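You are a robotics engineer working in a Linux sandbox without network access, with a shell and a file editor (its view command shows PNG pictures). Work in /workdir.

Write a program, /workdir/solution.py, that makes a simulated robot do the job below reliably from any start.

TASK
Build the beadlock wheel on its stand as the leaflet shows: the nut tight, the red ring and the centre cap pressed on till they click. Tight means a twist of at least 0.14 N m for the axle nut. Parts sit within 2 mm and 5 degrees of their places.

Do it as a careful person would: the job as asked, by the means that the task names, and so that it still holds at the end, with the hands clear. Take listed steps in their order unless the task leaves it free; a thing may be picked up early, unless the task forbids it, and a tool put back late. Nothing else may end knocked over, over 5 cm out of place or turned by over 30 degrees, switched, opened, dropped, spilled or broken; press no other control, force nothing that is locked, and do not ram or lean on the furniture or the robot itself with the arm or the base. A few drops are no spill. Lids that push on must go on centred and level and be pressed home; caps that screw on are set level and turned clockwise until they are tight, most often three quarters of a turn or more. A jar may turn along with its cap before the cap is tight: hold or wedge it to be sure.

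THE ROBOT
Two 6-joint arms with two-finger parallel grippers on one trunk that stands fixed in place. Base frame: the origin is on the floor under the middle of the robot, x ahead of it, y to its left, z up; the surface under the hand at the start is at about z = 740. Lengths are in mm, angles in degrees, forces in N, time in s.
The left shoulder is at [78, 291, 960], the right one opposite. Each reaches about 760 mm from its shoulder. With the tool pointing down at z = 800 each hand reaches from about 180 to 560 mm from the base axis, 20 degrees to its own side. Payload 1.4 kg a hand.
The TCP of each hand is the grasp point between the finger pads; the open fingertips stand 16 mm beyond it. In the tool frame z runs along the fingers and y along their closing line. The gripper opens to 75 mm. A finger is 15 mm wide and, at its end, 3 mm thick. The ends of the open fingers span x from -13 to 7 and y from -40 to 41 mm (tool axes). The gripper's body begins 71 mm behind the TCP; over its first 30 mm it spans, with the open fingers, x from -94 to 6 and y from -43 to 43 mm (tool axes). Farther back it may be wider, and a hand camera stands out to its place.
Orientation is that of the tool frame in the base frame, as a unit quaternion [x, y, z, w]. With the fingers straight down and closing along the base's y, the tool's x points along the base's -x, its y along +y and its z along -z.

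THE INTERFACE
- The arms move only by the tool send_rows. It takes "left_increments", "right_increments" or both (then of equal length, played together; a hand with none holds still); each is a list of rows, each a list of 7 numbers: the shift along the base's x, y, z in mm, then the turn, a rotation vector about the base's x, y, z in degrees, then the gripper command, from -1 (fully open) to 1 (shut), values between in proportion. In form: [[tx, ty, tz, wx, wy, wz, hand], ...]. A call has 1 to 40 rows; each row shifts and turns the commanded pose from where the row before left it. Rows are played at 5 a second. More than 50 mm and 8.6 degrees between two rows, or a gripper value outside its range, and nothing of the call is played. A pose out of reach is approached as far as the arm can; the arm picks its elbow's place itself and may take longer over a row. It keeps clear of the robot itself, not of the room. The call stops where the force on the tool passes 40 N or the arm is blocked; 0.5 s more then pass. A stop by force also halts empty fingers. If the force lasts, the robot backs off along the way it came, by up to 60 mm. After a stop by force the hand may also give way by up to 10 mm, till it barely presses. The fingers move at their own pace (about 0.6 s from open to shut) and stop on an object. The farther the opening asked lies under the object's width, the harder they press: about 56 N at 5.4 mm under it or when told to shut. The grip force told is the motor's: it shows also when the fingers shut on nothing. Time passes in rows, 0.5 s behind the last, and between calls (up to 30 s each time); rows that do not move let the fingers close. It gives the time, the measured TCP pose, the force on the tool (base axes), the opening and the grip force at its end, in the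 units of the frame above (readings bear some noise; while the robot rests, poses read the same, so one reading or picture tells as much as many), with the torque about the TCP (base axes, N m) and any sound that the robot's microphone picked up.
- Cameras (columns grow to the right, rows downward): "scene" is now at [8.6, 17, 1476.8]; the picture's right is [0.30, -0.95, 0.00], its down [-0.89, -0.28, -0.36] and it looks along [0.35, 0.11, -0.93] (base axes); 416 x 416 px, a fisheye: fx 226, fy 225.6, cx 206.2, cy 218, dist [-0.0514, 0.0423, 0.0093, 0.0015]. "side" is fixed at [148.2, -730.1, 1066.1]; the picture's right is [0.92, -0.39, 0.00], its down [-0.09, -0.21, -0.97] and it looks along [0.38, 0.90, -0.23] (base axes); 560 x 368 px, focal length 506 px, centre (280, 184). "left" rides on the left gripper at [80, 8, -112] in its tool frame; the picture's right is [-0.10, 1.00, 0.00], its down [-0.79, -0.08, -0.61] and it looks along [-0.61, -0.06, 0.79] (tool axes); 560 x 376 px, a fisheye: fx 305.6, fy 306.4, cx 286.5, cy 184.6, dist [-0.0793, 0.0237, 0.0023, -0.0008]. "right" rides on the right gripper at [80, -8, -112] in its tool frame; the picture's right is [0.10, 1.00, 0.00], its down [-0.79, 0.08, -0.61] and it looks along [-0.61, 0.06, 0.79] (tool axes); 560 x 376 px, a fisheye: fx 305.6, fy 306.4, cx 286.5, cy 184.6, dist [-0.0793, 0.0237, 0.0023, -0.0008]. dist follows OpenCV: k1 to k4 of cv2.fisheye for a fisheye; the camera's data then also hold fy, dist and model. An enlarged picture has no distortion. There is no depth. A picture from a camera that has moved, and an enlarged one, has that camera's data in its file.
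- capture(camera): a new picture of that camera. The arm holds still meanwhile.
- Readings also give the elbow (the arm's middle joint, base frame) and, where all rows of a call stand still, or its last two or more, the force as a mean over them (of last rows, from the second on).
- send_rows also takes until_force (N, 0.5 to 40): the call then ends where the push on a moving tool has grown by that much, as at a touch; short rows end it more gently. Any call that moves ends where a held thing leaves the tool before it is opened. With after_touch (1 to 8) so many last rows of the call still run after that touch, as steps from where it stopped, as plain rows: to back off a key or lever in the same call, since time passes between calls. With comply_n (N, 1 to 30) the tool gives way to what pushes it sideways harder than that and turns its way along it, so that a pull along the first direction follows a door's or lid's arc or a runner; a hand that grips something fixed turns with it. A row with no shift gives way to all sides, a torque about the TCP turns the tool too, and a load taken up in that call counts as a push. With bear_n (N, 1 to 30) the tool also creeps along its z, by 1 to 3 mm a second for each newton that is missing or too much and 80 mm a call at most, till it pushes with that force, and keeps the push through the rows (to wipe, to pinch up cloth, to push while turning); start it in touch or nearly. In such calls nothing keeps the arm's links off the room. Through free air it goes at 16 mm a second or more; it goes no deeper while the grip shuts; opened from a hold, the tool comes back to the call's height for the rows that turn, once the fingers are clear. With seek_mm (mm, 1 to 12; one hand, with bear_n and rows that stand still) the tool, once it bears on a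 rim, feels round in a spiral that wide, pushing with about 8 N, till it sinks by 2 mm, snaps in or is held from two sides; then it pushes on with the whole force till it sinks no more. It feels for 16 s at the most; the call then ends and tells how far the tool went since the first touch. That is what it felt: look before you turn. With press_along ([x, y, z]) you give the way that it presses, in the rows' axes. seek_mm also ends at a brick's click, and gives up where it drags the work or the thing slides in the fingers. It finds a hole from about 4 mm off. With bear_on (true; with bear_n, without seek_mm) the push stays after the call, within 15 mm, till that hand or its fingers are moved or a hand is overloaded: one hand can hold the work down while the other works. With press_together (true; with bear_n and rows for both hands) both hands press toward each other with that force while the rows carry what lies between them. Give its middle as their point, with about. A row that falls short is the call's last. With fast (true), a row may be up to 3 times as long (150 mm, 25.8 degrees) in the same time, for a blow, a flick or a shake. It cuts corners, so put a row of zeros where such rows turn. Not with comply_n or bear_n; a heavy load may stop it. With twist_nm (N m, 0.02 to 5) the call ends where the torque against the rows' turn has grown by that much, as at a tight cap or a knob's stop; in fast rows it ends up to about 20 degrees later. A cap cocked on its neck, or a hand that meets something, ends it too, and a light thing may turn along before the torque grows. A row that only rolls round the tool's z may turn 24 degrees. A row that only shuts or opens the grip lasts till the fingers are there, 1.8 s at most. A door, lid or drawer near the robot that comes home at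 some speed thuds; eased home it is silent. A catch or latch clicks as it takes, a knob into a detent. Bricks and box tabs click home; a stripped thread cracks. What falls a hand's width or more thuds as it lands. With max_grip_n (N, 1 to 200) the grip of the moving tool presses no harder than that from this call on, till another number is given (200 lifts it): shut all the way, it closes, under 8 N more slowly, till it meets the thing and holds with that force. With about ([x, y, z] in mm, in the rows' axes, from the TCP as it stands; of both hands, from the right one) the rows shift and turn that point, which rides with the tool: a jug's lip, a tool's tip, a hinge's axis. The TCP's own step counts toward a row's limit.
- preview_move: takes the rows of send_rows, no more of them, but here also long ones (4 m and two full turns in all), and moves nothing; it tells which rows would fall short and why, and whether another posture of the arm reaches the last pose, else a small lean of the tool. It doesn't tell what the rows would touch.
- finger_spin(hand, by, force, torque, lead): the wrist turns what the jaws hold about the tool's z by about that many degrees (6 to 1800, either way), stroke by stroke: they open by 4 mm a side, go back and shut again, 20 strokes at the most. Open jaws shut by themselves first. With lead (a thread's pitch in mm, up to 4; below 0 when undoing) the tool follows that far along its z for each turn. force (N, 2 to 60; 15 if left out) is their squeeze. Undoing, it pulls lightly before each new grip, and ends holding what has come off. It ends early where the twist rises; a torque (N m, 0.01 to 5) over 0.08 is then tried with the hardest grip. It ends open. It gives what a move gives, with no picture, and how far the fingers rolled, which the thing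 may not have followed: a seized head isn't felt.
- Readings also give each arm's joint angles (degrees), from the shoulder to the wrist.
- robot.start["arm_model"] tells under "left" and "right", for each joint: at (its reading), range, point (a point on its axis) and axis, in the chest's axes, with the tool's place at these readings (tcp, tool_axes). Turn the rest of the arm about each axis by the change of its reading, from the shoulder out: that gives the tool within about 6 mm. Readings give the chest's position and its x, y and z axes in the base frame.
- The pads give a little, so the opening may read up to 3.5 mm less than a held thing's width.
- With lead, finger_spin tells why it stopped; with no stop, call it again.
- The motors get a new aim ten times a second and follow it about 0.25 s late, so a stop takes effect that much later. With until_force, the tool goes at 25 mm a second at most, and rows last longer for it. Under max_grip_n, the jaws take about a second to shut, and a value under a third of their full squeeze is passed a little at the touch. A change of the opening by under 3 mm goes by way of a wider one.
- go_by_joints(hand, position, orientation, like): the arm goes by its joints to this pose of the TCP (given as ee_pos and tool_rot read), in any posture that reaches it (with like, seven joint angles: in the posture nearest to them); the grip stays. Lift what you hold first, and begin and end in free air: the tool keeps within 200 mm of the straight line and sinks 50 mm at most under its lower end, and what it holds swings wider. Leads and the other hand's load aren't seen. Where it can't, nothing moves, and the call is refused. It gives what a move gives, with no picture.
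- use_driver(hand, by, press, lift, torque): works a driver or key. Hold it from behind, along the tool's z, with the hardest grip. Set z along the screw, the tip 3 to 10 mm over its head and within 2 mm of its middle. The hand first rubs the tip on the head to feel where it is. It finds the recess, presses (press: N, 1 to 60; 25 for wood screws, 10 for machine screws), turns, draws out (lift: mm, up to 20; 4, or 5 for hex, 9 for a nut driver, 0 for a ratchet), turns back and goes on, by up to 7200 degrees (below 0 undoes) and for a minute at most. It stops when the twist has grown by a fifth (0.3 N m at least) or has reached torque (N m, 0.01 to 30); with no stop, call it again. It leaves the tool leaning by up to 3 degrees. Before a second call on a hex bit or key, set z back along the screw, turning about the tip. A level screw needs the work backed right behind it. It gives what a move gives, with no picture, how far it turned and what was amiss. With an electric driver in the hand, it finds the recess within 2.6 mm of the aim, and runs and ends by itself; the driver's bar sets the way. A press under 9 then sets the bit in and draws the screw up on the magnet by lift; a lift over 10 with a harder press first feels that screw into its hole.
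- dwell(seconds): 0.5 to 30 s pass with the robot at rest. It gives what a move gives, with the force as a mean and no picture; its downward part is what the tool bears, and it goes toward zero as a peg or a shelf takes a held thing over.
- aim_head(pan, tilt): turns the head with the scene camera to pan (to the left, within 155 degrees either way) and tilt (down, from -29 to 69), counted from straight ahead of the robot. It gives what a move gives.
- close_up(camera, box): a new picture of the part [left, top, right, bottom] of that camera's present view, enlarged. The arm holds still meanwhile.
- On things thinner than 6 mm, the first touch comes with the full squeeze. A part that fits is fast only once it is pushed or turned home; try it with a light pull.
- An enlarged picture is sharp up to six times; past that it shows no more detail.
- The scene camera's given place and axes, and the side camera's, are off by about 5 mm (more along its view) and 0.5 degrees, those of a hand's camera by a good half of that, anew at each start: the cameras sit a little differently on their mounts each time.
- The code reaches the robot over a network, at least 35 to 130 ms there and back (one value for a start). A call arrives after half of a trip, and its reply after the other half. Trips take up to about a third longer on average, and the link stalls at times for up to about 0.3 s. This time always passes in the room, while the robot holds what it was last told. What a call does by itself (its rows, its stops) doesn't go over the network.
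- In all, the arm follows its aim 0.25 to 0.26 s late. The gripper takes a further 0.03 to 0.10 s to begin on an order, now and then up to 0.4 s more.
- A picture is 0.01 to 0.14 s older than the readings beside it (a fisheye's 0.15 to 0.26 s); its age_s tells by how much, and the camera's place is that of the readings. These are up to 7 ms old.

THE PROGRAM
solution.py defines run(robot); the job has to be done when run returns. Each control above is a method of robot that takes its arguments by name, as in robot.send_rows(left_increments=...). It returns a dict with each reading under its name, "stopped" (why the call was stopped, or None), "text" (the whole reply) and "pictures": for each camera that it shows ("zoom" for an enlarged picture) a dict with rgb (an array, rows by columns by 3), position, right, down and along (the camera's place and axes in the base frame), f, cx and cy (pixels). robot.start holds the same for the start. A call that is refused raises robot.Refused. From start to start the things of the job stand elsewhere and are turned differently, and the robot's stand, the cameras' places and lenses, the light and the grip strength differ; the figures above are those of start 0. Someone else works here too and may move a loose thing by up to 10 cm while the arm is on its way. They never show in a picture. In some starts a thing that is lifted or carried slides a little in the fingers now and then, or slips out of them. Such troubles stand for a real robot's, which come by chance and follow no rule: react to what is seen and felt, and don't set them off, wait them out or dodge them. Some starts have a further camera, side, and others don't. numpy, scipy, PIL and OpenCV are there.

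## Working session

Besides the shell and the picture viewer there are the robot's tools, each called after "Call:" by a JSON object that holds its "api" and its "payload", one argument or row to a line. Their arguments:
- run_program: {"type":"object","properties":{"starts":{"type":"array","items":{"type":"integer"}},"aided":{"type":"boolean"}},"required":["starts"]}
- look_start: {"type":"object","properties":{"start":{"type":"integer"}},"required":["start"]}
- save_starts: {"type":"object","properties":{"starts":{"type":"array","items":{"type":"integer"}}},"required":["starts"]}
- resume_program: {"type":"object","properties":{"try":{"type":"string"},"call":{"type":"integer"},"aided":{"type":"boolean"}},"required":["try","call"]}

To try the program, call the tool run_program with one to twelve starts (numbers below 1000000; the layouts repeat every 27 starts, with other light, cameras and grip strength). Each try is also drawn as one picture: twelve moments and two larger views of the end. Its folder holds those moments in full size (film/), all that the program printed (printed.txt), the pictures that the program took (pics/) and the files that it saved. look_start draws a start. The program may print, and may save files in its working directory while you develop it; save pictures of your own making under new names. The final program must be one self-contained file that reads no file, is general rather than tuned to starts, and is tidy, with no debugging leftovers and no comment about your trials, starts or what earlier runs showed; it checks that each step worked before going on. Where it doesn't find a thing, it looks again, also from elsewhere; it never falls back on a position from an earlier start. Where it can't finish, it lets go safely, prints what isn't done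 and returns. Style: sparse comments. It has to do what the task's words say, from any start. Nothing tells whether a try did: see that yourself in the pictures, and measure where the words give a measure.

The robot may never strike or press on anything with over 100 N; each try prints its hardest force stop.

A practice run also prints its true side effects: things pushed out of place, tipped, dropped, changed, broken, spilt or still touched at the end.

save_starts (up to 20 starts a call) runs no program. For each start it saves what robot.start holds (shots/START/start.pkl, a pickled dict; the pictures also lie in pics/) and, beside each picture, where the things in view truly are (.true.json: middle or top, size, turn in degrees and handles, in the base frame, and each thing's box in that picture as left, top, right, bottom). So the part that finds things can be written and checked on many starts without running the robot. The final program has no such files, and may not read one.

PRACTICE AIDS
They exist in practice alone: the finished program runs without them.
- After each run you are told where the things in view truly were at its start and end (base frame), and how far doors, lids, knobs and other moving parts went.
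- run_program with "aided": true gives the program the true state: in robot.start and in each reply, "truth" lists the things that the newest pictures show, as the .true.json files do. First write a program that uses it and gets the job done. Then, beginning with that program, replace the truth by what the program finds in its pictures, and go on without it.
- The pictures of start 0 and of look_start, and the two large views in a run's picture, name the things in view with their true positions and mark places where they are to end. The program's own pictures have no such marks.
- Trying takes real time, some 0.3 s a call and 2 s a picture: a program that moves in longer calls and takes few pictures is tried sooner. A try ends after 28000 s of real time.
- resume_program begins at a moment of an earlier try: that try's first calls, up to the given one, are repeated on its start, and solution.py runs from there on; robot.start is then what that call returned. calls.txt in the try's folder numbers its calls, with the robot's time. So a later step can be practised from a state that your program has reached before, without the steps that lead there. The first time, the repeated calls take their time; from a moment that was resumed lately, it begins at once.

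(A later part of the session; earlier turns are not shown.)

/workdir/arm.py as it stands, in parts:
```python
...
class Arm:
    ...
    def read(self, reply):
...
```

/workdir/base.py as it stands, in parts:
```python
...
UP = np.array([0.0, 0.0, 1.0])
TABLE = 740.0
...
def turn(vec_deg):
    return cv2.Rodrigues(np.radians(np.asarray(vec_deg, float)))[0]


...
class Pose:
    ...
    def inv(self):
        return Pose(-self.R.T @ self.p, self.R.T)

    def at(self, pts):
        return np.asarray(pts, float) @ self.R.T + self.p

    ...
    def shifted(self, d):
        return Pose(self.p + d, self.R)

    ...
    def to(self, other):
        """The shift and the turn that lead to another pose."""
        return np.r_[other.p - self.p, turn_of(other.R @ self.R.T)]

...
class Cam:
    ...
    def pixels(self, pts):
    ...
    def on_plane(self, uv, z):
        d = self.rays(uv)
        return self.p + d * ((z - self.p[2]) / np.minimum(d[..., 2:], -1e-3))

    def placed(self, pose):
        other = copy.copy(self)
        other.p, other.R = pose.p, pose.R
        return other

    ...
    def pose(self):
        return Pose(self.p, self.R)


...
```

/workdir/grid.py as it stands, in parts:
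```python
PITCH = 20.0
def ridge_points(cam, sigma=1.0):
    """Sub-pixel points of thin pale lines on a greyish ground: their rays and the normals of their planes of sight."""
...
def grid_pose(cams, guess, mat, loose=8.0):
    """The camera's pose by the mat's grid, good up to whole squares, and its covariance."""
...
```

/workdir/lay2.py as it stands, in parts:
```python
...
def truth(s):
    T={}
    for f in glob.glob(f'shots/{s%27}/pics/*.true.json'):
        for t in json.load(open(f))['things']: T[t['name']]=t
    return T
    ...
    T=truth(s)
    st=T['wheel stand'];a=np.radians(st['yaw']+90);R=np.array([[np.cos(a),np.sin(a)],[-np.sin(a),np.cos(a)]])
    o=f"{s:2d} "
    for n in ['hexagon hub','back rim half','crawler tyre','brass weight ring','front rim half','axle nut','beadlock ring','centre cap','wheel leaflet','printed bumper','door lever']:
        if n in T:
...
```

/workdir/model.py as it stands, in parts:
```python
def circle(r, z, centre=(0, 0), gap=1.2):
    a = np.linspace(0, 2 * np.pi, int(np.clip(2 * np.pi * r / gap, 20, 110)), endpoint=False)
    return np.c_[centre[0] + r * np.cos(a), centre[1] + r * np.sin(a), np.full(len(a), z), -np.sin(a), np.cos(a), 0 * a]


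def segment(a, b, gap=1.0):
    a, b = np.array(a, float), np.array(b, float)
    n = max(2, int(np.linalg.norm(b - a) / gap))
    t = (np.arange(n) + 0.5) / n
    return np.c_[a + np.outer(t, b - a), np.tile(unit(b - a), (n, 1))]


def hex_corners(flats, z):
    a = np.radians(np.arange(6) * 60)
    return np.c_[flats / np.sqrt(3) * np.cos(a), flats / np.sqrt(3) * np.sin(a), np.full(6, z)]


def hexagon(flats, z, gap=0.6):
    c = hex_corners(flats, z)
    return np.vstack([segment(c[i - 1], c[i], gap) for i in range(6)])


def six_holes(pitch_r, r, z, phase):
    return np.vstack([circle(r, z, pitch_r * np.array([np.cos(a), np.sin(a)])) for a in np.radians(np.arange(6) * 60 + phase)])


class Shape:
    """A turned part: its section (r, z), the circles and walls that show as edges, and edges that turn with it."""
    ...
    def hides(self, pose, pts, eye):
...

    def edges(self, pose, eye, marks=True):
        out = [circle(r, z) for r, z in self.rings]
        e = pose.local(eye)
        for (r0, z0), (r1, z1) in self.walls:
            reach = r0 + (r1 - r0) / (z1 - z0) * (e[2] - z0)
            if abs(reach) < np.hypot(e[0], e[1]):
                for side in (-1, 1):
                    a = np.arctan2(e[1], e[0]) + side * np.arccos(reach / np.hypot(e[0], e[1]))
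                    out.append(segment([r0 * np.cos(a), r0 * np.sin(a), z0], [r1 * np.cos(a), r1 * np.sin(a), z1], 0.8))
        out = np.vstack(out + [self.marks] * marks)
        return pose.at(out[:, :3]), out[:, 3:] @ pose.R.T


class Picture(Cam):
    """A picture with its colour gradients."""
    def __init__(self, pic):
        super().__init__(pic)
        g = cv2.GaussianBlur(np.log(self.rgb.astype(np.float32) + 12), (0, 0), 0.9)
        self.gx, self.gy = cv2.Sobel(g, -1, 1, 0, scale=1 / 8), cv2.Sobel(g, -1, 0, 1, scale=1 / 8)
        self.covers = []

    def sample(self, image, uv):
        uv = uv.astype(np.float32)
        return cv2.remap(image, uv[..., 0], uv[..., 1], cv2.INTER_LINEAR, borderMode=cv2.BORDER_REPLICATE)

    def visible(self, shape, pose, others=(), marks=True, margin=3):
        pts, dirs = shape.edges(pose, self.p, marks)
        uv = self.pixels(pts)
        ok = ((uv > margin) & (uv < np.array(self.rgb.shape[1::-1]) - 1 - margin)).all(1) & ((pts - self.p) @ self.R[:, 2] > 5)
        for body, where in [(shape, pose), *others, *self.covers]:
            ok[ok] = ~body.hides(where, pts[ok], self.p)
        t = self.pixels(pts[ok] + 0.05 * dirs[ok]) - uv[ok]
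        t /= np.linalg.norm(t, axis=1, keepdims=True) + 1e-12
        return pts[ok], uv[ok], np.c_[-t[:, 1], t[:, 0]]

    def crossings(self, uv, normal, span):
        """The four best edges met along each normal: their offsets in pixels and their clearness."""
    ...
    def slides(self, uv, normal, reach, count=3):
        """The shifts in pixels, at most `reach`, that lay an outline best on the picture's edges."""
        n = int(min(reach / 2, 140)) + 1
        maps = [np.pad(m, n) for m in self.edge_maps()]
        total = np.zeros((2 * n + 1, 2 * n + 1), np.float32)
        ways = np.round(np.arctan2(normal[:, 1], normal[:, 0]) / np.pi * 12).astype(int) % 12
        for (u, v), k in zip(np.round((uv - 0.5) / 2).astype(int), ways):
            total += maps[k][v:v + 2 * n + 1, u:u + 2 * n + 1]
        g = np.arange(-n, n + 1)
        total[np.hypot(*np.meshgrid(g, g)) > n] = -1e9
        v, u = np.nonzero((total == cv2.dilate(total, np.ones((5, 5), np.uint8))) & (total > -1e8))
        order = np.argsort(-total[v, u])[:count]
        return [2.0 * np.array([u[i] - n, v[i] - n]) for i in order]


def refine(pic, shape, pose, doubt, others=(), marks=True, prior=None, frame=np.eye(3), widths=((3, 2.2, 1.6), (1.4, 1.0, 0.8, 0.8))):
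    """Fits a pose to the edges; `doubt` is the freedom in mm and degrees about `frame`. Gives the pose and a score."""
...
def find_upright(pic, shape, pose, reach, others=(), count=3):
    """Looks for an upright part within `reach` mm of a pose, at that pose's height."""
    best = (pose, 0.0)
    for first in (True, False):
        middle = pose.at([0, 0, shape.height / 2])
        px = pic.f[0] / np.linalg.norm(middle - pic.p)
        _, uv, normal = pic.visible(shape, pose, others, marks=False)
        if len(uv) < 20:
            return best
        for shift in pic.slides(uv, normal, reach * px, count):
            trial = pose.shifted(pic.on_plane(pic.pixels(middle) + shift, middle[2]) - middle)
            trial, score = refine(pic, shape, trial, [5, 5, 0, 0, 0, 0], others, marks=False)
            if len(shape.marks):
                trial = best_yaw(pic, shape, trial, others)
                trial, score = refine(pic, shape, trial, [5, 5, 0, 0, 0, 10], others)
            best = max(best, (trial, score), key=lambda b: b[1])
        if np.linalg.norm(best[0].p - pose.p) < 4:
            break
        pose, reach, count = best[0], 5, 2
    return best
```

View /workdir/v/a.png

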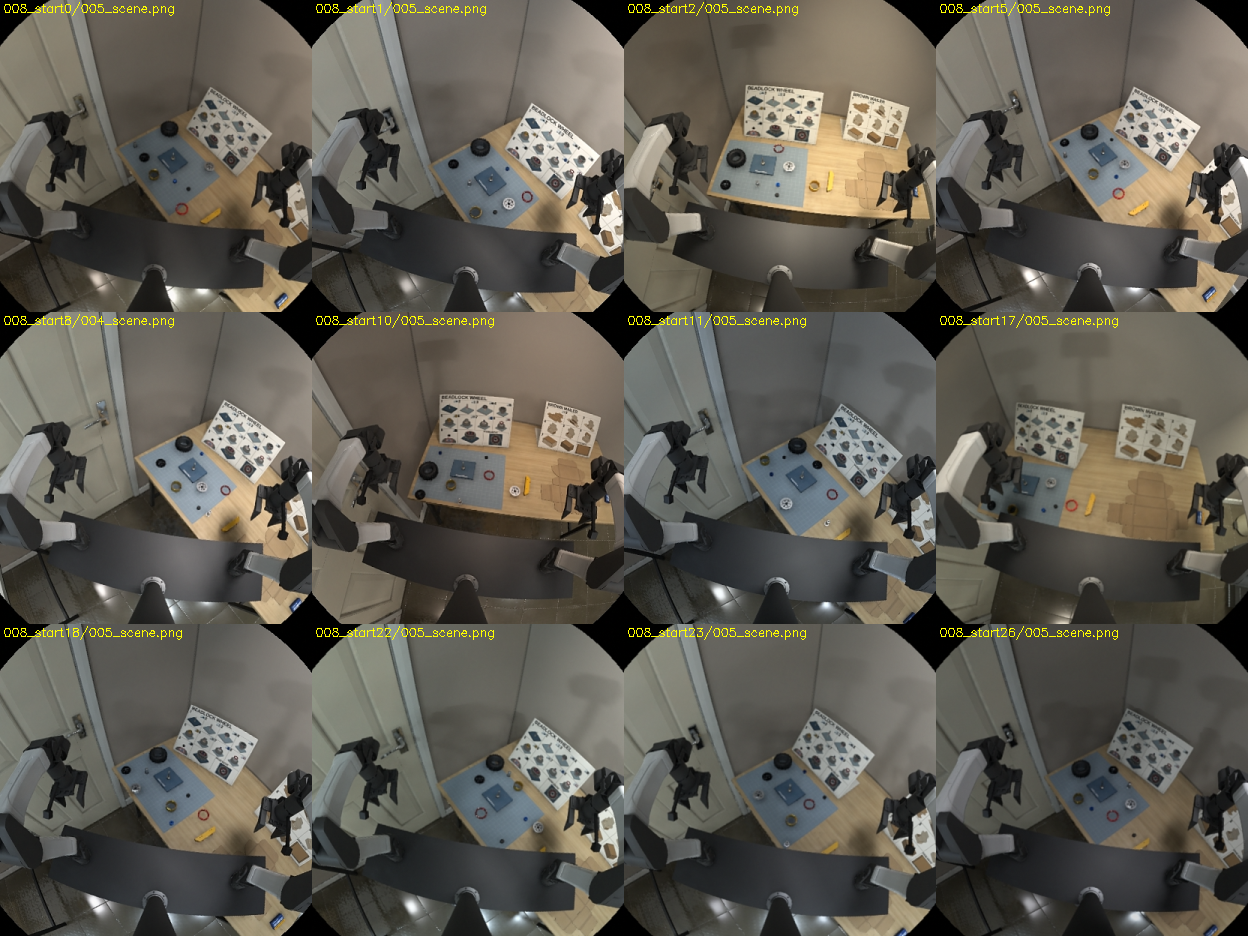

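View /workdir/v/b.png

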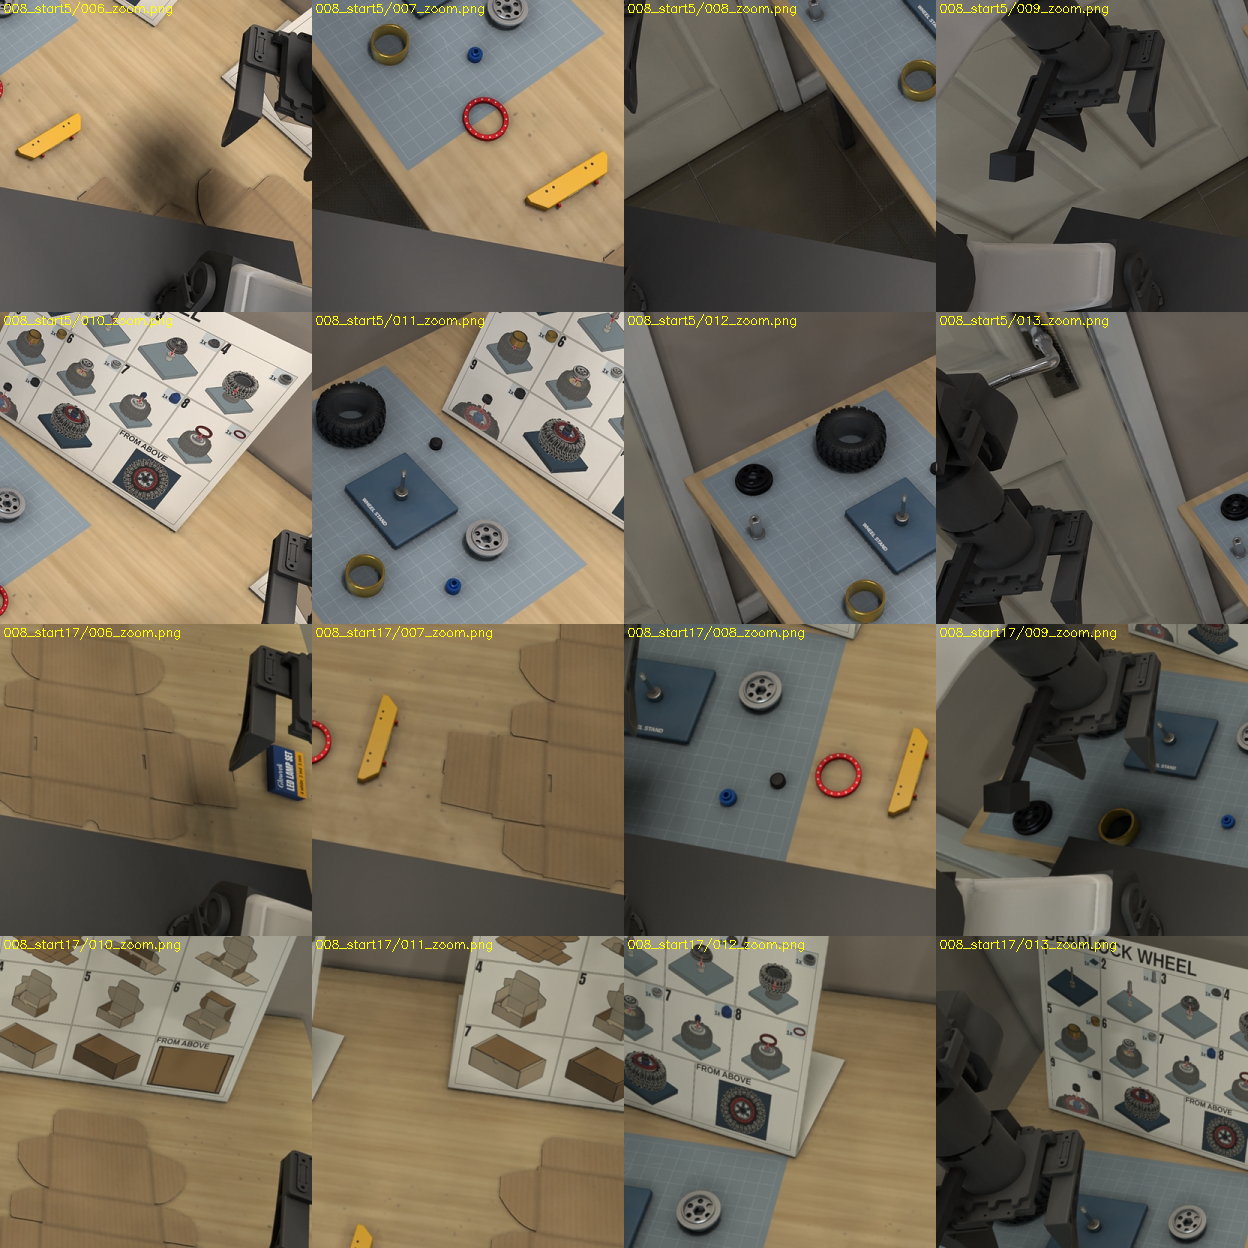

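```bash
cd /workdir && cat > parts.py <<'EOF'


def upright_edges(flats, z0, z1):
    return np.vstack([segment(c, c + [0, 0, z1 - z0]) for c in hex_corners(flats, z0)])


def plate_edges(x, y, z):
    return np.vstack([segment([s * x, 6 - y, z], [s * x, y - 6, z], 2) for s in (-1, 1)]
                     + [segment([6 - x, s * y, z], [x - 6, s * y, z], 2) for s in (-1, 1)])


HUB = Shape([(3.3, 0), (11, 0), (11, 3), (7, 3), (7, 35.5), (3.3, 35.5)],
            [(11, 0.2), (11, 2.8), (3.5, 35.5)], [((11, 0), (11, 3))],
            np.vstack([hexagon(14, 35.4), hexagon(14, 3.1), upright_edges(14, 3, 35)]), hex_above=3)
BACK = Shape([(7.5, 0), (28, 0), (28, 4), (25.6, 4), (25.6, 9), (23.9, 11), (21.9, 11), (21.9, 13.5), (20.4, 15), (7.5, 15)],
             [(28, 0.3), (28, 3.8), (25.6, 9), (23.9, 11), (21.9, 13.5), (20.4, 15)], [((28, 0), (28, 4))],
             np.vstack([hexagon(14.8, 15), six_holes(14.2, 3.6, 15, 30)]))
TYRE = Shape([(25.8, 3), (38, 0), (49, 5), (53, 14), (53, 30), (49, 39), (38, 44), (25.8, 41)], [(25.8, 41), (25.8, 3)])
BRASS = Shape([(22.2, 0), (25.35, 0), (25.35, 26), (22.2, 26)],
              [(25.3, 0.7), (25.3, 25.1), (22.2, 25.1), (22.2, 0.7)], [((25.35, 0.7), (25.35, 25))])
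FRONT = Shape([(7.5, 0), (20.4, 0), (21.9, 1.5), (21.9, 12), (25.6, 14), (25.6, 17), (28, 17), (28, 21), (21.7, 21), (21.7, 23.9),
               (20.6, 25), (19.4, 25), (19.4, 16.5), (7.5, 16.5)],
              [(21.9, 1.5), (25.6, 14), (28, 17.6), (28, 20.6), (21.7, 23.9), (19.4, 25), (19.4, 16.5)], [((21.9, 1.5), (21.9, 11))],
              np.vstack([hexagon(14.8, 16.5), six_holes(14.2, 3.6, 16.5, 0)]))
NUT = Shape([(3, 0), (10, 0), (10, 11.2), (9.2, 12), (6, 12), (6, 15.9), (4.9, 17), (3, 17)],
            [(9.8, 0.6), (9.6, 11.6), (6, 15.9), (3.4, 17)], [((9.9, 0.6), (9.9, 11.2)), ((6, 12), (6, 15.9))])
RING = Shape([(22.3, 0), (29, 0), (29, 6.2), (28.2, 7), (23.1, 7), (22.3, 6.2)],
             [(29, 0.8), (29, 6.2), (22.3, 6.2), (22.3, 0.8)], [((29, 0.8), (29, 6.2))])
CAP = Shape([(0, 0), (9.5, 0), (9.5, 8.7), (7.4, 11), (0, 11)], [(9.5, 0.3), (9.5, 8.7), (7.4, 11)], [((9.5, 0.3), (9.5, 8.7))])
AXLE = Shape([(0, 10), (9, 10), (9, 25), (3, 25), (3, 72), (2, 73), (0, 73)],
             [(9, 10), (9, 25), (2.5, 72.6)], [((9, 10), (9, 25)), ((3, 25), (3, 72))])
STAND = Shape(AXLE.section, AXLE.rings, AXLE.walls, plate_edges(54.5, 61.5, 9.5))

FINGER_OUTLINE = np.array([(8.6, 6.2, -16.4), (8.3, 5.7, -13.3), (5.55, 2.8, 14.5), (5.4, 1.9, 15.8), (5.55, 0, 14.5),
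                           (-3.2, 0, 15), (-6.7, 0, 13.3), (-17.7, 0, 0.8)])
EOF
cat > util.py <<'EOF'
import json,glob,pickle,sys,time
for _f in ('base.py','grid.py','model.py','parts.py','arm.py'): exec(open('/workdir/'+_f).read())
np.set_printoptions(suppress=True,precision=2,linewidth=170)
def loadp(path):
    path=path.replace('.png','')
    d=json.load(open(path+'.json'));d['rgb']=cv2.imread(path+'.png')[:,:,::-1].copy()
    return Picture(d)
def save(n,*ims,cols=None):
    cols=cols or len(ims)
    h=max(i.shape[0] for i in ims);w=max(i.shape[1] for i in ims)
    M=np.zeros(((len(ims)+cols-1)//cols*h,cols*w,3),np.uint8)
    for k,i in enumerate(ims):
        if i.ndim==2:i=np.dstack([i]*3)
        M[k//cols*h:k//cols*h+i.shape[0],k%cols*w:k%cols*w+i.shape[1]]=np.clip(i,0,255)
    cv2.imwrite(f'/workdir/v/{n}.png',M[:,:,::-1])
def overlay(pic,items,size=560,gamma=0.6,half=None,others=(),centre=None,label=''):
    uv=np.vstack([pic.visible(s,p,others)[1] for s,p in items])
    c=(uv.max(0)+uv.min(0))/2 if centre is None else centre;h=half or (uv.max(0)-uv.min(0)).max()/2+12
    k=size/(2*h);M=np.array([[k,0,size/2-k*c[0]],[0,k,size/2-k*c[1]]])
    im=cv2.warpAffine(pic.rgb,M,(size,size),flags=cv2.INTER_CUBIC)
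    im=(255*(im/255.)**gamma).astype(np.uint8)
    for q in uv@M[:,:2].T+M[:,2]: cv2.circle(im,(int(q[0]*16),int(q[1]*16)),10,(0,255,0),-1,cv2.LINE_AA,4)
    cv2.putText(im,label,(3,12),0,.42,(255,0,255),1)
    return im
from lay2 import truth
NAMES={'HUB':'hexagon hub','BACK':'back rim half','TYRE':'crawler tyre','BRASS':'brass weight ring','FRONT':'front rim half','NUT':'axle nut','RING':'beadlock ring','CAP':'centre cap','STAND':'wheel stand'}
def tpose(s,n):
    t=truth(s)[NAMES[n]];return Pose([*t['centre'][:2],740],turn([0,0,t['yaw']+(90 if n=='STAND' else 0)]))
EOF
cat > t12.py <<'EOF'
from util import *
D=pickle.load(open('D.pkl','rb'))
mat=Pose([440,170,740]);ims=[];out={}
for i,d in enumerate(D):
    pic=loadp(d['f']);g=grid_pose([pic],Pose(d['p'],d['R']),mat)
    if g is None: print(i,d['n'],'nofit');continue
    pic=pic.placed(g[0]);n=d['n'] if d['n']!='AXLE' else 'STAND'
    sh=globals()[n];p=tpose(2,n)
    if n=='STAND':
        p,s=refine(pic,sh,p,[3,3,0,0,0,2]);p2,s2=refine(pic,AXLE,p,[3,3,0,0,0,0]);print('  axle',p2.p,s2)
    else: p,s=find_upright(pic,sh,p,6)
    out.setdefault(n,[]).append([*p.p[:2],(p.yaw-tpose(2,n).yaw+30)%60-30,s])
    if len(out[n]) in(2,3) and n not in('NUT','CAP','BRASS'): ims.append(overlay(pic,[(sh,p)],400))
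for n in out: print(n,np.array(out[n]).T.round(2).tolist())
save('a',*ims,cols=4)
EOF
python t12.py
```

```text
25 RING nofit
  axle [465.07 164.97 740.  ] 0.5744987341911556
  axle [465.44 164.62 740.  ] 0.6369461618067532
  axle [465.26 165.14 740.  ] 0.6039857867757975
  axle [468.29 165.92 740.  ] 0.5960881443040695
  axle [465.32 165.24 740.  ] 0.3689343829060735
HUB [[350.54, 350.13, 349.98, 350.72, 349.84, 350.17], [168.77, 168.91, 168.51, 168.23, 168.12, 167.94], [-0.32, -0.01, 1.11, 2.18, -0.4, 0.18], [0.51, 0.48, 0.5, 0.5, 0.46, 0.47]]
BACK [[319.84, 319.9, 319.95, 319.95], [329.79, 329.76, 329.87, 329.72], [0.47, 0.39, 0.32, 0.38], [0.62, 0.54, 0.43, 0.67]]
TYRE [[471.95, 471.06, 471.79, 471.42, 472.34], [312.01, 311.91, 311.39, 310.61, 310.91], [-0.0, -0.0, 0.0, -0.0, 0.0], [0.53, 0.69, 0.42, 0.44, 0.59]]
FRONT [[467.42, 467.41, 467.41, 467.41], [32.13, 32.13, 32.09, 32.09], [-26.99, -27.79, -24.6, -26.8], [0.54, 0.52, 0.42, 0.45]]
NUT [[365.05, 364.89, 364.78, 364.89, 364.61, 364.69], [72.72, 72.81, 72.66, 72.57, 72.52, 72.42], [0.0, -0.0, -0.0, 0.0, -0.0, 0.0], [0.54, 0.51, 0.57, 0.52, 0.5, 0.56]]
RING [[582.96], [102.5], [-0.0], [0.69]]
CAP [[311.77, 311.66, 311.56, 311.78, 311.44, 311.5], [68.14, 68.26, 68.17, 67.83, 68.13, 67.96], [0.0, 0.0, -0.0, -0.0, -0.0, 0.0], [0.67, 0.68, 0.65, 0.64, 0.65, 0.66]]
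STAND [[464.49, 466.1, 466.4, 467.7, 466.17], [163.92, 163.37, 164.36, 165.91, 166.34], [-0.33, 0.13, 0.12, -0.02, -0.18], [0.57, 0.65, 0.6, 0.57, 0.47]]
BRASS [[381.16, 380.77, 380.56, 379.26], [-102.34, -102.26, -102.53, -102.05], [0.0, 0.0, -0.0, 0.0], [0.74, 0.61, 0.66, 0.04]]
```

View /workdir/v/a.png

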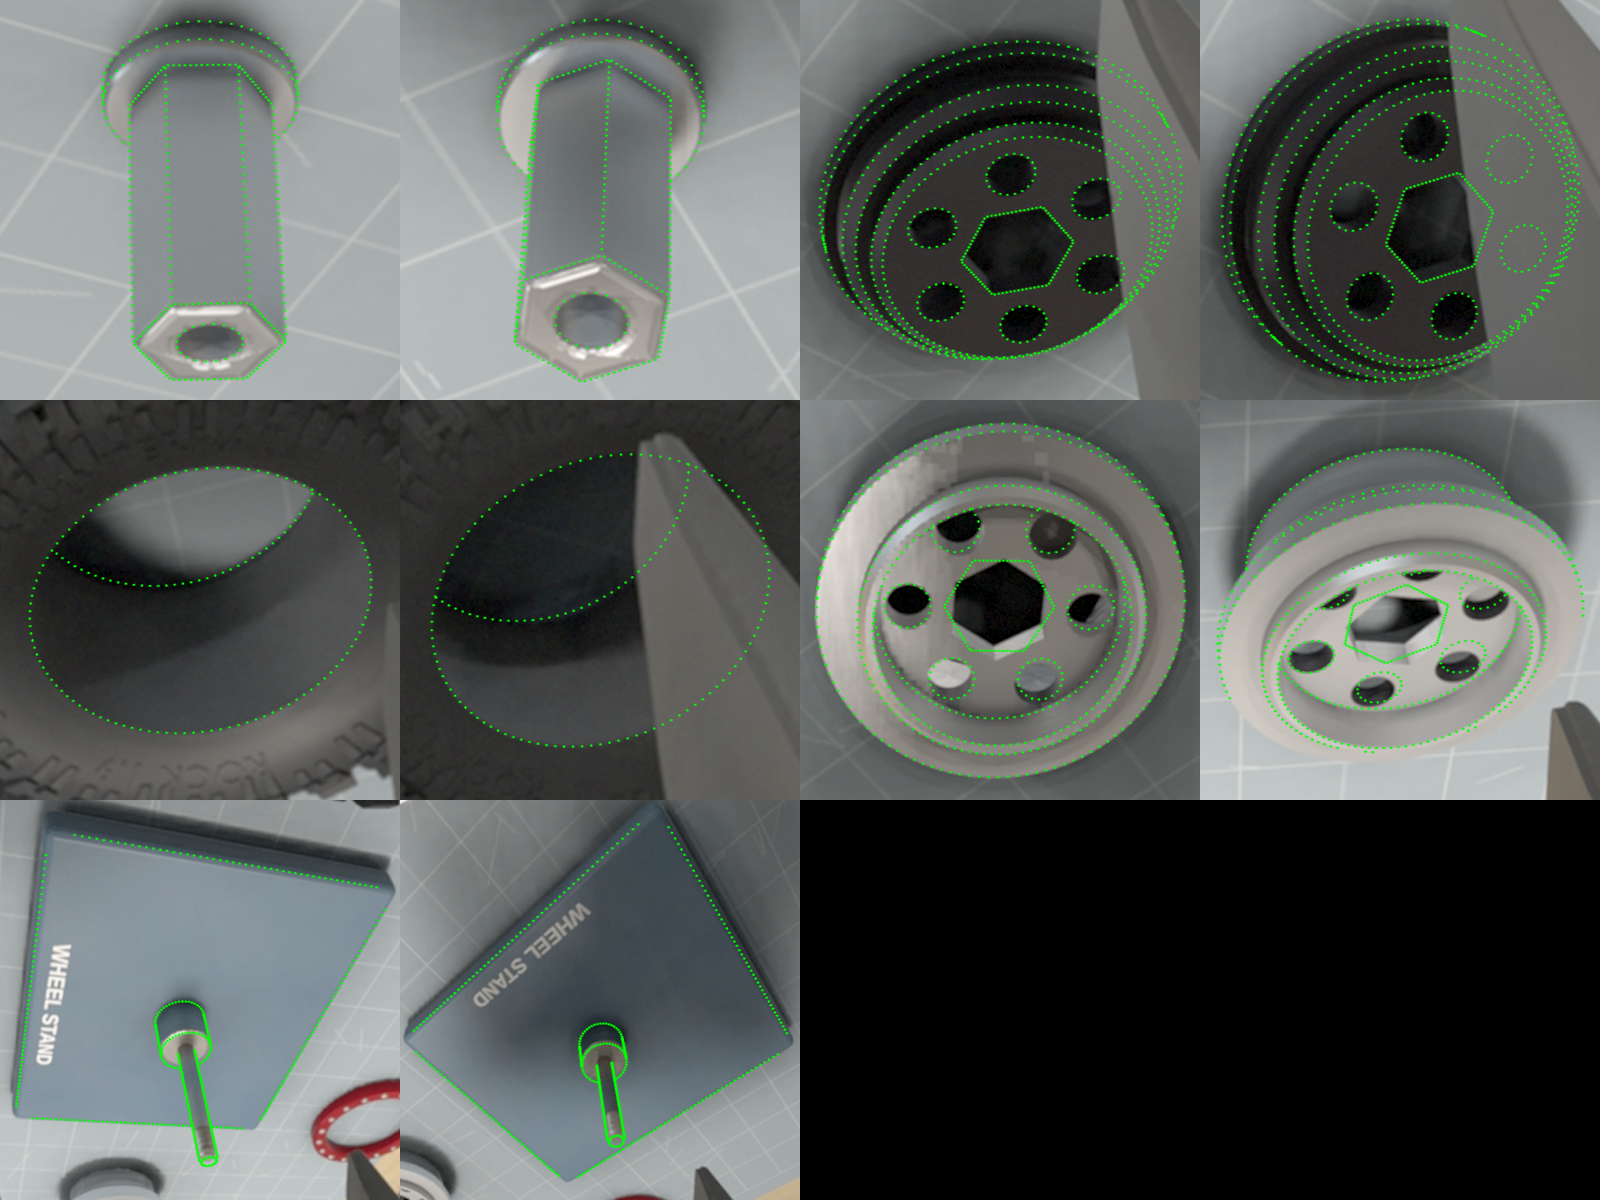

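```bash
cd /workdir && cat > t13.py <<'EOF'
from util import *
D=pickle.load(open('D.pkl','rb'))
mat=Pose([440,170,740]);V={}
for d in D:
    if d['n'] in('AXLE','FRONT','HUB','BACK'):
        pic=loadp(d['f']);g=grid_pose([pic],Pose(d['p'],d['R']),mat);V.setdefault(d['n'],[]).append(pic.placed(g[0]))
def score(views,sh,marks,pose,w=1.0):
    s=copy.copy(sh);s.rings,s.walls,s.marks=[],[],marks;o=[]
    for pic in views:
        _,uv,n=pic.visible(s,pose)
        if len(uv)>5:
            of,cl=pic.crossings(uv,n,5);o.append((cl*np.exp(-.5*(of/w)**2)).max(1).mean())
    return np.mean(o) if o else 0
def scan(tag,views,sh,f,pose,*axes,top=4,w=1.):
    R=sorted([(round(float(score(views,sh,f(*a),pose,w)),2),*[round(float(x),2) for x in a]) for a in itertools.product(*axes)],reverse=True)
    print(tag,R[:top])
A=np.arange;st=Pose([465.2,165.1,740])
scan('plate',V['AXLE'],AXLE,plate_edges,st,A(53,55.6,.5),A(60,62.6,.5),A(9,14.1,.5),top=5,w=1.5)
scan('collar0',V['AXLE'],Shape([(0,14),(8,14),(8,24),(0,24)],[]),circle,st,A(8.5,9.6,.25),A(9,14.1,.5))
scan('collar1',V['AXLE'],AXLE,circle,st,A(8,9.6,.25),A(24,26.6,.25))
scan('tip',V['AXLE'],AXLE,circle,st,A(1.5,3.3,.25),A(71,74.6,.25),top=6)
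fr=Pose([467.41,32.11,740],turn([0,0,-161]))
scan('fholes',V['FRONT'],FRONT,six_holes,fr,A(13.6,15,.2),A(3.2,4,.2),A(17,20.1,.5),[29,30,31])
scan('fhex',V['FRONT'],FRONT,hexagon,fr,A(14,15.6,.2),A(17,20.1,.5))
scan('fweb',V['FRONT'],FRONT,circle,fr,A(18,19.6,.25),A(17,20.1,.5))
scan('fflange',V['FRONT'],FRONT,circle,fr,A(27,28.3,.25),A(16.5,22,.25),top=8)
bk=Pose([319.92,329.78,740],turn([0,0,13.4]))
scan('bhex',V['BACK'],BACK,hexagon,bk,A(14,15.6,.2),A(14,15.6,.25))
hb=Pose([350.2,168.4,740],turn([0,0,-35]))
scan('hhex',V['HUB'],HUB,hexagon,hb,A(12,14.6,.2),A(34,36.1,.25),top=8)
scan('hfl',V['HUB'],HUB,circle,hb,A(10,11.3,.25),A(0,3.6,.25),top=8)
EOF
python t13.py
```

```text
plate [(0.74, 54.0, 61.0, 12.0), (0.73, 54.5, 61.5, 11.5), (0.73, 54.5, 61.0, 11.5), (0.73, 54.0, 61.5, 12.0), (0.73, 54.0, 61.5, 11.5)]
collar0 [(0.42, 9.0, 13.0), (0.42, 9.0, 12.5), (0.42, 8.75, 12.0), (0.42, 8.5, 11.0)]
collar1 [(0.87, 8.75, 24.5), (0.76, 8.75, 24.25), (0.71, 8.75, 24.75), (0.7, 9.0, 25.0)]
tip [(0.44, 1.75, 72.75), (0.41, 1.5, 72.75), (0.39, 2.0, 72.75), (0.38, 1.75, 73.0), (0.38, 1.5, 73.0), (0.36, 1.75, 72.5)]
fholes [(0.65, 14.0, 3.4, 18.0, 30.0), (0.63, 13.8, 3.4, 18.0, 30.0), (0.61, 14.2, 3.6, 17.5, 30.0), (0.61, 14.0, 3.6, 18.0, 30.0)]
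fhex [(0.69, 14.4, 18.0), (0.68, 14.2, 18.0), (0.6, 14.6, 18.0), (0.56, 14.0, 18.0)]
fweb [(0.6, 18.25, 18.0), (0.57, 18.5, 17.5), (0.54, 18.75, 17.5), (0.53, 19.0, 17.0)]
fflange [(0.81, 27.75, 20.25), (0.78, 27.75, 20.5), (0.68, 28.0, 17.25), (0.67, 27.75, 16.5), (0.66, 28.0, 20.75), (0.66, 28.0, 17.5), (0.63, 28.0, 20.5), (0.59, 28.0, 17.0)]
bhex [(0.72, 15.4, 14.25), (0.72, 14.4, 15.0), (0.69, 14.2, 15.0), (0.68, 15.2, 14.5)]
hhex [(0.57, 13.2, 35.25), (0.56, 13.4, 35.25), (0.51, 13.6, 35.25), (0.45, 13.4, 35.5), (0.45, 13.2, 35.5), (0.45, 12.6, 35.75), (0.44, 13.2, 35.0), (0.44, 12.8, 35.75)]
hfl [(0.57, 10.75, 2.25), (0.52, 11.25, 0.0), (0.51, 11.25, 0.25), (0.49, 10.75, 2.0), (0.46, 11.0, 2.5), (0.46, 11.0, 0.0), (0.46, 10.75, 2.5), (0.45, 10.75, 2.75)]
```

```bash
cd /workdir && python - <<'EOF'
p=open('parts.py').read()
p=p.replace("[(3.3, 0), (11, 0), (11, 3), (7, 3), (7, 35.5), (3.3, 35.5)]","[(3.3, 0), (11, 0), (11, 2.5), (7, 2.5), (7, 35.5), (3.3, 35.5)]")
p=p.replace("[(11, 0.2), (11, 2.8), (3.5, 35.5)], [((11, 0), (11, 3))]","[(11.1, 0.1), (10.8, 2.3), (3.5, 35.5)], [((11, 0), (11, 2.3))]")
p=p.replace("hexagon(14, 35.4), hexagon(14, 3.1), upright_edges(14, 3, 35)]), hex_above=3","hexagon(13.5, 35.3), hexagon(14, 2.7), upright_edges(14, 3, 35)]), hex_above=2.5")
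p=p.replace("hexagon(14.8, 15), six_holes(14.2, 3.6, 15, 30)","hexagon(14.4, 15), six_holes(14, 3.5, 15, 30)")
p=p.replace("(19.4, 16.5), (7.5, 16.5)]","(18.3, 18), (7.5, 18)]").replace("(28, 17.6), (28, 20.6), (21.7, 23.9), (19.4, 25), (19.4, 16.5)]","(28, 17.3), (27.8, 20.4), (21.7, 23.9), (19.4, 25), (18.3, 18)]")
p=p.replace("hexagon(14.8, 16.5), six_holes(14.2, 3.6, 16.5, 0)","hexagon(14.4, 18), six_holes(14, 3.5, 18, 30)")
p=p.replace("""Shape([(0, 10), (9, 10), (9, 25), (3, 25), (3, 72), (2, 73), (0, 73)],
             [(9, 10), (9, 25), (2.5, 72.6)], [((9, 10), (9, 25)), ((3, 25), (3, 72))])""","""Shape([(0, 12), (9, 12), (9, 24.5), (3, 25), (3, 71.6), (1.7, 73), (0, 73)],
             [(9, 12.5), (8.8, 24.5), (1.8, 72.8)], [((9, 13), (9, 24.3)), ((3, 25), (3, 71.5))])""")
p=p.replace("plate_edges(54.5, 61.5, 9.5)","plate_edges(54.2, 61.2, 11.8)")
p+='''FINGER = np.array([(15.5, -6, 5.5, 2.5), (13, -8, 5.6, 3), (1, -17.7, 7, 4.5), (-14, -28, 8.4, 6), (-28, -36, 9.7, 12),
                   (-42, -44, 11.5, 18), (-50, -55, 12, 22), (-71, -94, 12, 22)])  # z, x from, x to, thickness

PARTS = {"hub": HUB, "back rim half": BACK, "tyre": TYRE, "brass ring": BRASS, "front rim half": FRONT,
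         "nut": NUT, "red ring": RING, "cap": CAP}
SKINS = {HUB: [(5.2, 35.5), (2, 26), (2, 15)], BACK: [(9.5, 15), (19, 15)], TYRE: [(33, 43), (44, 42)], BRASS: [(23.8, 26)],
         FRONT: [(25, 21), (9.5, 18)], NUT: [(8, 12), (7, 8)], RING: [(23.8, 7), (27.6, 7)], CAP: [(4, 11)], STAND: [(30, 12), (45, 12)]}
'''
open('parts.py','w').write(p)
m=open('model.py').read()
m=m.replace("        self.covers = []\n","        self.hand = None\n")
m=m.replace('''        for body, where in [(shape, pose), *others, *self.covers]:
''','''        ok[ok] = ~self.behind_fingers(pts[ok], uv[ok])
        for body, where in [(shape, pose), *others]:
''')
m=m.replace('''    def visible(self, shape''','''    def mark_fingers(self, mount, gap):
        mask, cam = np.zeros(self.rgb.shape[:2], np.uint8), self.placed(mount)
        for side in (-1, 1):
            corners = [[(x, side * (gap / 2 + y), z) for x in xs for y in (0, t)] for z, *xs, t in FINGER]
            for a, b in zip(corners, corners[1:]):
                cv2.fillConvexPoly(mask, cv2.convexHull(cam.pixels(a + b).round().astype(np.int32)), 1)
        self.hand = mount.inv(), gap, cv2.dilate(mask, np.ones((7, 7), np.uint8))

    def behind_fingers(self, pts, uv):
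        if self.hand is None or not len(pts):
            return np.zeros(len(pts), bool)
        tool, gap, mask = self.hand
        aside = np.abs((self.pose @ tool).local(pts)[:, 1])
        return (mask[uv[:, 1].astype(int), uv[:, 0].astype(int)] > 0) & ((aside > gap / 2 - 0.6) | (gap < 12))

    def within(self, uv, margin=3):
        return ((uv > margin) & (uv < np.array(self.rgb.shape[1::-1]) - 1 - margin)).all(-1)

    def colour(self, pts):
        uv = self.pixels(pts)
        ok = self.within(uv)
        ok[ok] = ~self.behind_fingers(pts[ok], uv[ok])
        if ok.sum() < 0.3 * len(pts):
            return None
        return np.median(np.log(self.sample(self.rgb, uv[ok, None])[:, 0] + 6.0), 0)

    def visible(self, shape''')
m=m.replace("ok = ((uv > margin) & (uv < np.array(self.rgb.shape[1::-1]) - 1 - margin)).all(1) & ((pts","ok = self.within(uv) & ((pts").replace("marks=True, margin=3):","marks=True):")
m=m.replace("return [2.0 * np.array([u[i] - n, v[i] - n]) for i in order]","return [(2.0 * np.array([u[i] - n, v[i] - n]), total[v[i], u[i]] / len(uv)) for i in order]")
m=m.replace("for shift in pic.slides(","for shift, _ in pic.slides(")
m=m.replace("lay an outline best on the picture's edges.","lay an outline best on the picture's edges, with their merits.")
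open('model.py','w').write(m)
EOF
cat > sight.py <<'EOF'


def colours(pic, shape, pose):
    """Redness, blueness and brightness (against the ground) of a part, and the ground's blueness."""
    own = pic.colour(pose.at(np.vstack([circle(r, z, gap=6)[:, :3] for r, z in SKINS[shape]])))
    around = pose.at(circle(90 if shape is STAND else shape.radius + 12, 0, gap=6)[:, :3])
    ground = pic.colour(around[~shape.hides(pose, around, pic.p)])
    if own is None or ground is None:
        return None
    return own[0] - own[1], own[2] - own[1], own.mean() - ground.mean(), ground[2] - ground[0]


def find_mat(pics):
    """The heading of the mat's grid and one of its crossings."""
    places, ways = [], []
    for pic in pics:
        rays, normals, uv = ridge_points(pic)
        along = np.cross(normals @ pic.R.T, UP)
        places.append(pic.on_plane(uv, TABLE))
        ways.append(np.arctan2(along[:, 1], along[:, 0]))
    places, ways = np.vstack(places), np.concatenate(ways)
    best = (0, None)
    for heading in np.arange(-50, 40, 0.5):
        local = Pose([0, 0, 0], turn([0, 0, heading])).local(places)
        off = ways - np.radians(heading)
        sums = [np.exp(2j * np.pi / PITCH * local[np.abs(f(off)) < 0.2, k]).sum() for k, f in enumerate((np.cos, np.sin))]
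        if abs(sums[0] * sums[1]) > best[0]:
            R = turn([0, 0, heading])
            best = (abs(sums[0] * sums[1]), Pose(R @ np.r_[np.angle(sums) / (2 * np.pi) * PITCH, TABLE], R))
    return best[1]
EOF
sed -i "s/'parts.py','arm.py')/'parts.py','sight.py','arm.py')/" util.py
cat > t14.py <<'EOF'
from util import *
S=[0,1,2,5,8,10,11,17,18,22,23,26];C={};H={}
for s in S:
    pics=[loadp(f) for f in sorted(glob.glob(f'runs/008_start{s}/pics/*_zoom.png'))]
    st=tpose(s,'STAND');t=time.time()
    near=sorted(pics,key=lambda p:np.linalg.norm(p.pixels(st.p)-208))[:3]
    mat=find_mat(near[:1]);g=grid_pose(near,near[0].pose,mat,3)
    if g is None: print(s,'nofit',mat.yaw);continue
    pics=[p.placed(g[0]) for p in pics]
    e=[]
    pic=near[0].placed(g[0]);best=max([refine(pic,STAND,st.shifted(np.array([x,y,0])),[5,5,0,0,0,1]) for x in(-12,-6,0,6,12) for y in(-12,-6,0,6,12)],key=lambda b:b[1]);off=best[0].p-st.p
    H[s]=(g[0],mat,off)
    for n in NAMES:
        p=tpose(s,n).shifted(off);sh=globals()[n];pic=min(pics,key=lambda q:np.abs(q.pixels(p.p)-208).max())
        f,sc=find_upright(pic,sh,p,3) if n!='STAND' else best;e.append(np.linalg.norm(f.p-p.p));c=colours(pic,sh,f)
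        if c is not None and not(s==17 and n in('HUB','TYRE')):C.setdefault(n,[]).append([sc,*c])
    print(s,round(mat.yaw,1),near[0].pose.to(g[0]),np.sqrt(np.diag(g[1]))[[0,2,3]],'off',off[:2],(mat.local(best[0].p)[:2]+10)%20-10,np.round(e,1),round(time.time()-t,1))
pickle.dump(H,open('H.pkl','wb'))
for n in C: print(n,np.min(C[n],0),np.median(C[n],0),np.max(C[n],0))
EOF
python t14.py
```

```text
0 nofit -44.5
1 nofit -45.5
2 nofit 1.0
5 nofit -45.5
8 -45.5 [-40.4  -66.13  -3.69  -0.25   0.01  -0.15] [0.49 0.55 0.03] off [  9.44 -15.87] [ 5.4  -9.96] [ 8.7  6.1 11.1  3.  13.6  5.6  9.4  1.1  0. ] 3.3
10 nofit 0.0
11 -44.5 [ -7.96 -37.38 -13.38  -0.48  -0.13   0.06] [0.43 0.45 0.03] off [  2.74 -19.38] [ 5.08 -5.91] [ 4.  17.4  6.4  8.5  5.8  6.1 18.4 16.4  0. ] 3.4
17 nofit -0.5
18 nofit -45.0
22 -45.0 [-40.23 -45.21   3.85   0.24   0.25  -0.06] [0.46 0.4  0.03] off [ -9.75 -14.82] [ 4.98 -5.24] [ 4.8  6.8 16.8 11.9  7.9 10.4  2.  11.   0. ] 3.5
23 -44.5 [ 11.77 -23.29  -8.63  -0.51  -1.25   0.18] [0.4  0.5  0.03] off [  2.28 -22.3 ] [-8.04 -4.67] [11.  12.7  8.8 13.7 13.3 15.  14.5 16.1  0. ] 3.5
26 nofit -44.5
HUB [ 0.06 -0.08 -0.23 -0.07 -0.1 ] [ 0.11  0.03 -0.08  0.01  0.05] [0.21 0.1  0.06 0.53 0.16]
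BACK [ 0.04 -0.15  0.06 -1.7   0.16] [ 0.38 -0.08  0.07 -0.8   0.2 ] [ 0.69 -0.06  0.1   0.03  0.24]
TYRE [ 0.13 -0.07 -0.09 -1.09 -0.13] [ 0.2  -0.06  0.01 -0.62 -0.02] [0.23 0.07 0.06 0.1  0.24]
BRASS [ 0.03 -0.12 -0.6  -0.2   0.15] [ 0.24 -0.03 -0.11 -0.07  0.2 ] [0.67 0.17 0.06 0.01 0.22]
FRONT [ 0.06 -0.23  0.02 -0.32  0.1 ] [ 0.09 -0.14  0.08 -0.02  0.21] [ 0.53 -0.03  0.17  0.12  0.24]
NUT [ 0.06 -0.78  0.05 -1.04 -0.13] [ 0.12 -0.15  0.09  0.02  0.06] [ 0.65 -0.08  0.65  0.07  0.25]
RING [ 0.03 -0.15  0.05 -1.01  0.13] [ 0.43  0.56  0.13 -0.47  0.22] [0.87 1.29 0.21 0.02 0.24]
CAP [ 0.07 -0.15  0.01 -1.16  0.14] [ 0.08 -0.11  0.07  0.01  0.23] [ 0.75 -0.04  0.11  0.04  0.26]
STAND [ 0.11 -0.3   0.07 -0.39  0.16] [ 0.2  -0.28  0.2  -0.37  0.23] [ 0.25 -0.1   0.21 -0.01  0.25]
```

```bash
cd /workdir && python - <<'EOF'
s=open('sight.py').read()
s=s[:s.index('def find_mat')]+'''def grid_heading(pics):
    """The way that the mat's lines run, up to quarter turns."""
    along = np.vstack([np.cross(ridge_points(pic)[1] @ pic.R.T, UP) for pic in pics])
    ways, headings = np.arctan2(along[:, 1], along[:, 0]), np.arange(-50, 40, 0.25)
    return headings[np.exp(12 * np.cos(4 * (ways - np.radians(headings)[:, None]))).sum(1).argmax()]
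'''
open('sight.py','w').write(s)
EOF
cat > t14.py <<'EOF'
from util import *
S=[0,1,2,5,8,10,11,17,18,22,23,26];C={};H={}
for s in S:
    pics=[loadp(f) for f in sorted(glob.glob(f'runs/008_start{s}/pics/*_zoom.png'))]
    st=tpose(s,'STAND');t=time.time()
    near=sorted(pics,key=lambda p:np.linalg.norm(p.pixels(st.p)-208))[:1]
    h=grid_heading(near);e=[]
    pic=near[0];best=max([refine(pic,STAND,st.shifted(np.array([x,y,0])),[5,5,0,0,0,1]) for x in(-12,-6,0,6,12) for y in(-12,-6,0,6,12)],key=lambda b:b[1]);off=best[0].p-st.p
    H[s]=off
    for n in NAMES:
        p=tpose(s,n).shifted(off);sh=globals()[n];pic=min(pics,key=lambda q:np.abs(q.pixels(p.p)-208).max())
        f,sc=find_upright(pic,sh,p,6) if n!='STAND' else best;e.append(np.linalg.norm(f.p-p.p));c=colours(pic,sh,f)
        if c is not None and not(s==17 and n in('HUB','TYRE')):C.setdefault(n,[]).append([sc,*c])
    print(s,h,round(best[0].yaw,1),'off',off[:2],np.round(e,1),round(time.time()-t,1))
pickle.dump(H,open('H.pkl','wb'))
D=pickle.load(open('D.pkl','rb'));mat=Pose([440,170,740]);C2={}
for d in D:
    pic=loadp(d['f']).placed(Pose(d['p'],d['R']));n=d['n'] if d['n']!='AXLE' else 'STAND'
    c=colours(pic,globals()[n],tpose(2,n))
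    if c is not None:C2.setdefault(n,[]).append(c)
for n in C: print(n,np.min(C[n],0),np.max(C[n],0),'hand',np.min(C2[n],0),np.max(C2[n],0))
EOF
python t14.py
```

```text
0 -43.0 -44.6 off [0.62 3.18] [4.4 1.9 2.  2.2 1.8 0.5 2.4 1.6 0. ] 2.1
1 -45.0 -45.5 off [-7.03 -2.64] [0.7 2.  1.3 2.8 2.3 2.2 3.2 2.6 0. ] 1.8
2 -2.5 0.8 off [-5.97  4.23] [2.4 3.  2.5 1.9 1.5 1.8 2.  3.1 0. ] 1.7
5 -43.0 -45.2 off [-1.78  3.5 ] [2.6 2.6 1.8 1.5 1.5 1.  2.1 0.4 0. ] 1.9
8 -44.5 -45.4 off [-0.95  1.97] [2.3 2.6 1.3 4.8 1.5 1.1 1.7 2.  0. ] 2.0
10 0.5 0.1 off [-1.16  1.29] [2.1 3.9 2.8 1.8 3.8 1.9 2.1 1.6 0. ] 1.7
11 -43.25 -44.9 off [2.48 9.19] [3.7 2.6 4.4 4.2 2.2 3.1 2.5 5.  0. ] 2.0
17 0.75 -0.1 off [-0.42  3.01] [6.7 3.4 9.3 1.6 0.9 1.6 2.1 1.2 0. ] 2.1
18 -44.5 -45.1 off [-7.06 -5.6 ] [0.5 1.1 0.3 0.6 1.2 0.7 1.  1.4 0. ] 1.8
22 -44.0 -44.8 off [ 5.01 -0.1 ] [1.4 1.  1.6 0.2 0.3 0.3 0.9 0.7 0. ] 1.7
23 -42.0 -44.7 off [-16.17  -3.37] [1.4 1.1 3.  1.  1.3 1.6 0.4 0.8 0. ] 1.9
26 -38.75 -44.7 off [1.9  0.66] [0.3 1.  3.  1.5 0.8 0.5 1.6 2.2 0. ] 1.9
HUB [ 0.29 -0.13 -0.07 -0.23 -0.3 ] [0.65 0.08 0.1  0.71 0.24] hand [-0.08 -0.03 -0.37  0.03] [0.03 0.03 1.06 0.06]
BACK [ 0.59 -0.07 -0.02 -1.79  0.  ] [ 0.72  0.13  0.12 -1.49  0.25] hand [ 0.04 -0.02 -1.53 -0.04] [ 0.11  0.   -0.93  0.07]
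TYRE [ 0.48 -0.09 -0.07 -1.16  0.02] [ 0.66  0.04  0.1  -1.11  0.24] hand [ 0.   -0.06 -1.42  0.06] [ 0.03 -0.03 -0.89  0.08]
BRASS [ 0.59  0.13 -1.32 -0.82 -0.47] [ 0.76  0.33 -0.02  0.12  0.25] hand [ 0.26 -1.01 -0.83 -0.51] [ 0.3  -0.94  0.01 -0.48]
FRONT [ 0.51 -0.04 -0.06  0.01 -0.52] [0.72 0.08 0.05 0.54 0.24] hand [ 0.03 -0.09  0.18  0.03] [ 0.06 -0.05  0.35  0.07]
NUT [ 0.63 -0.98  0.47 -1.16 -0.15] [ 0.74 -0.61  0.69 -0.29  0.25] hand [-0.9   0.59 -1.2   0.02] [-0.76  0.72 -0.45  0.06]
RING [ 0.79  1.2  -0.06 -1.13 -0.45] [ 0.86  1.51  0.23 -0.56  0.24] hand [ 1.72  0.11 -1.32 -0.01] [ 1.75  0.14 -1.26  0.04]
CAP [ 0.75 -0.07 -0.1  -1.26 -0.31] [ 0.81  0.11  0.04 -0.7   0.25] hand [ 0.04 -0.08 -1.15  0.03] [ 0.07 -0.04 -0.86  0.06]
STAND [ 0.55 -0.3   0.07 -0.43  0.01] [ 0.74 -0.14  0.22 -0.29  0.25] hand [-0.22  0.07 -1.03  0.05] [-0.12  0.13 -0.31  0.07]
```

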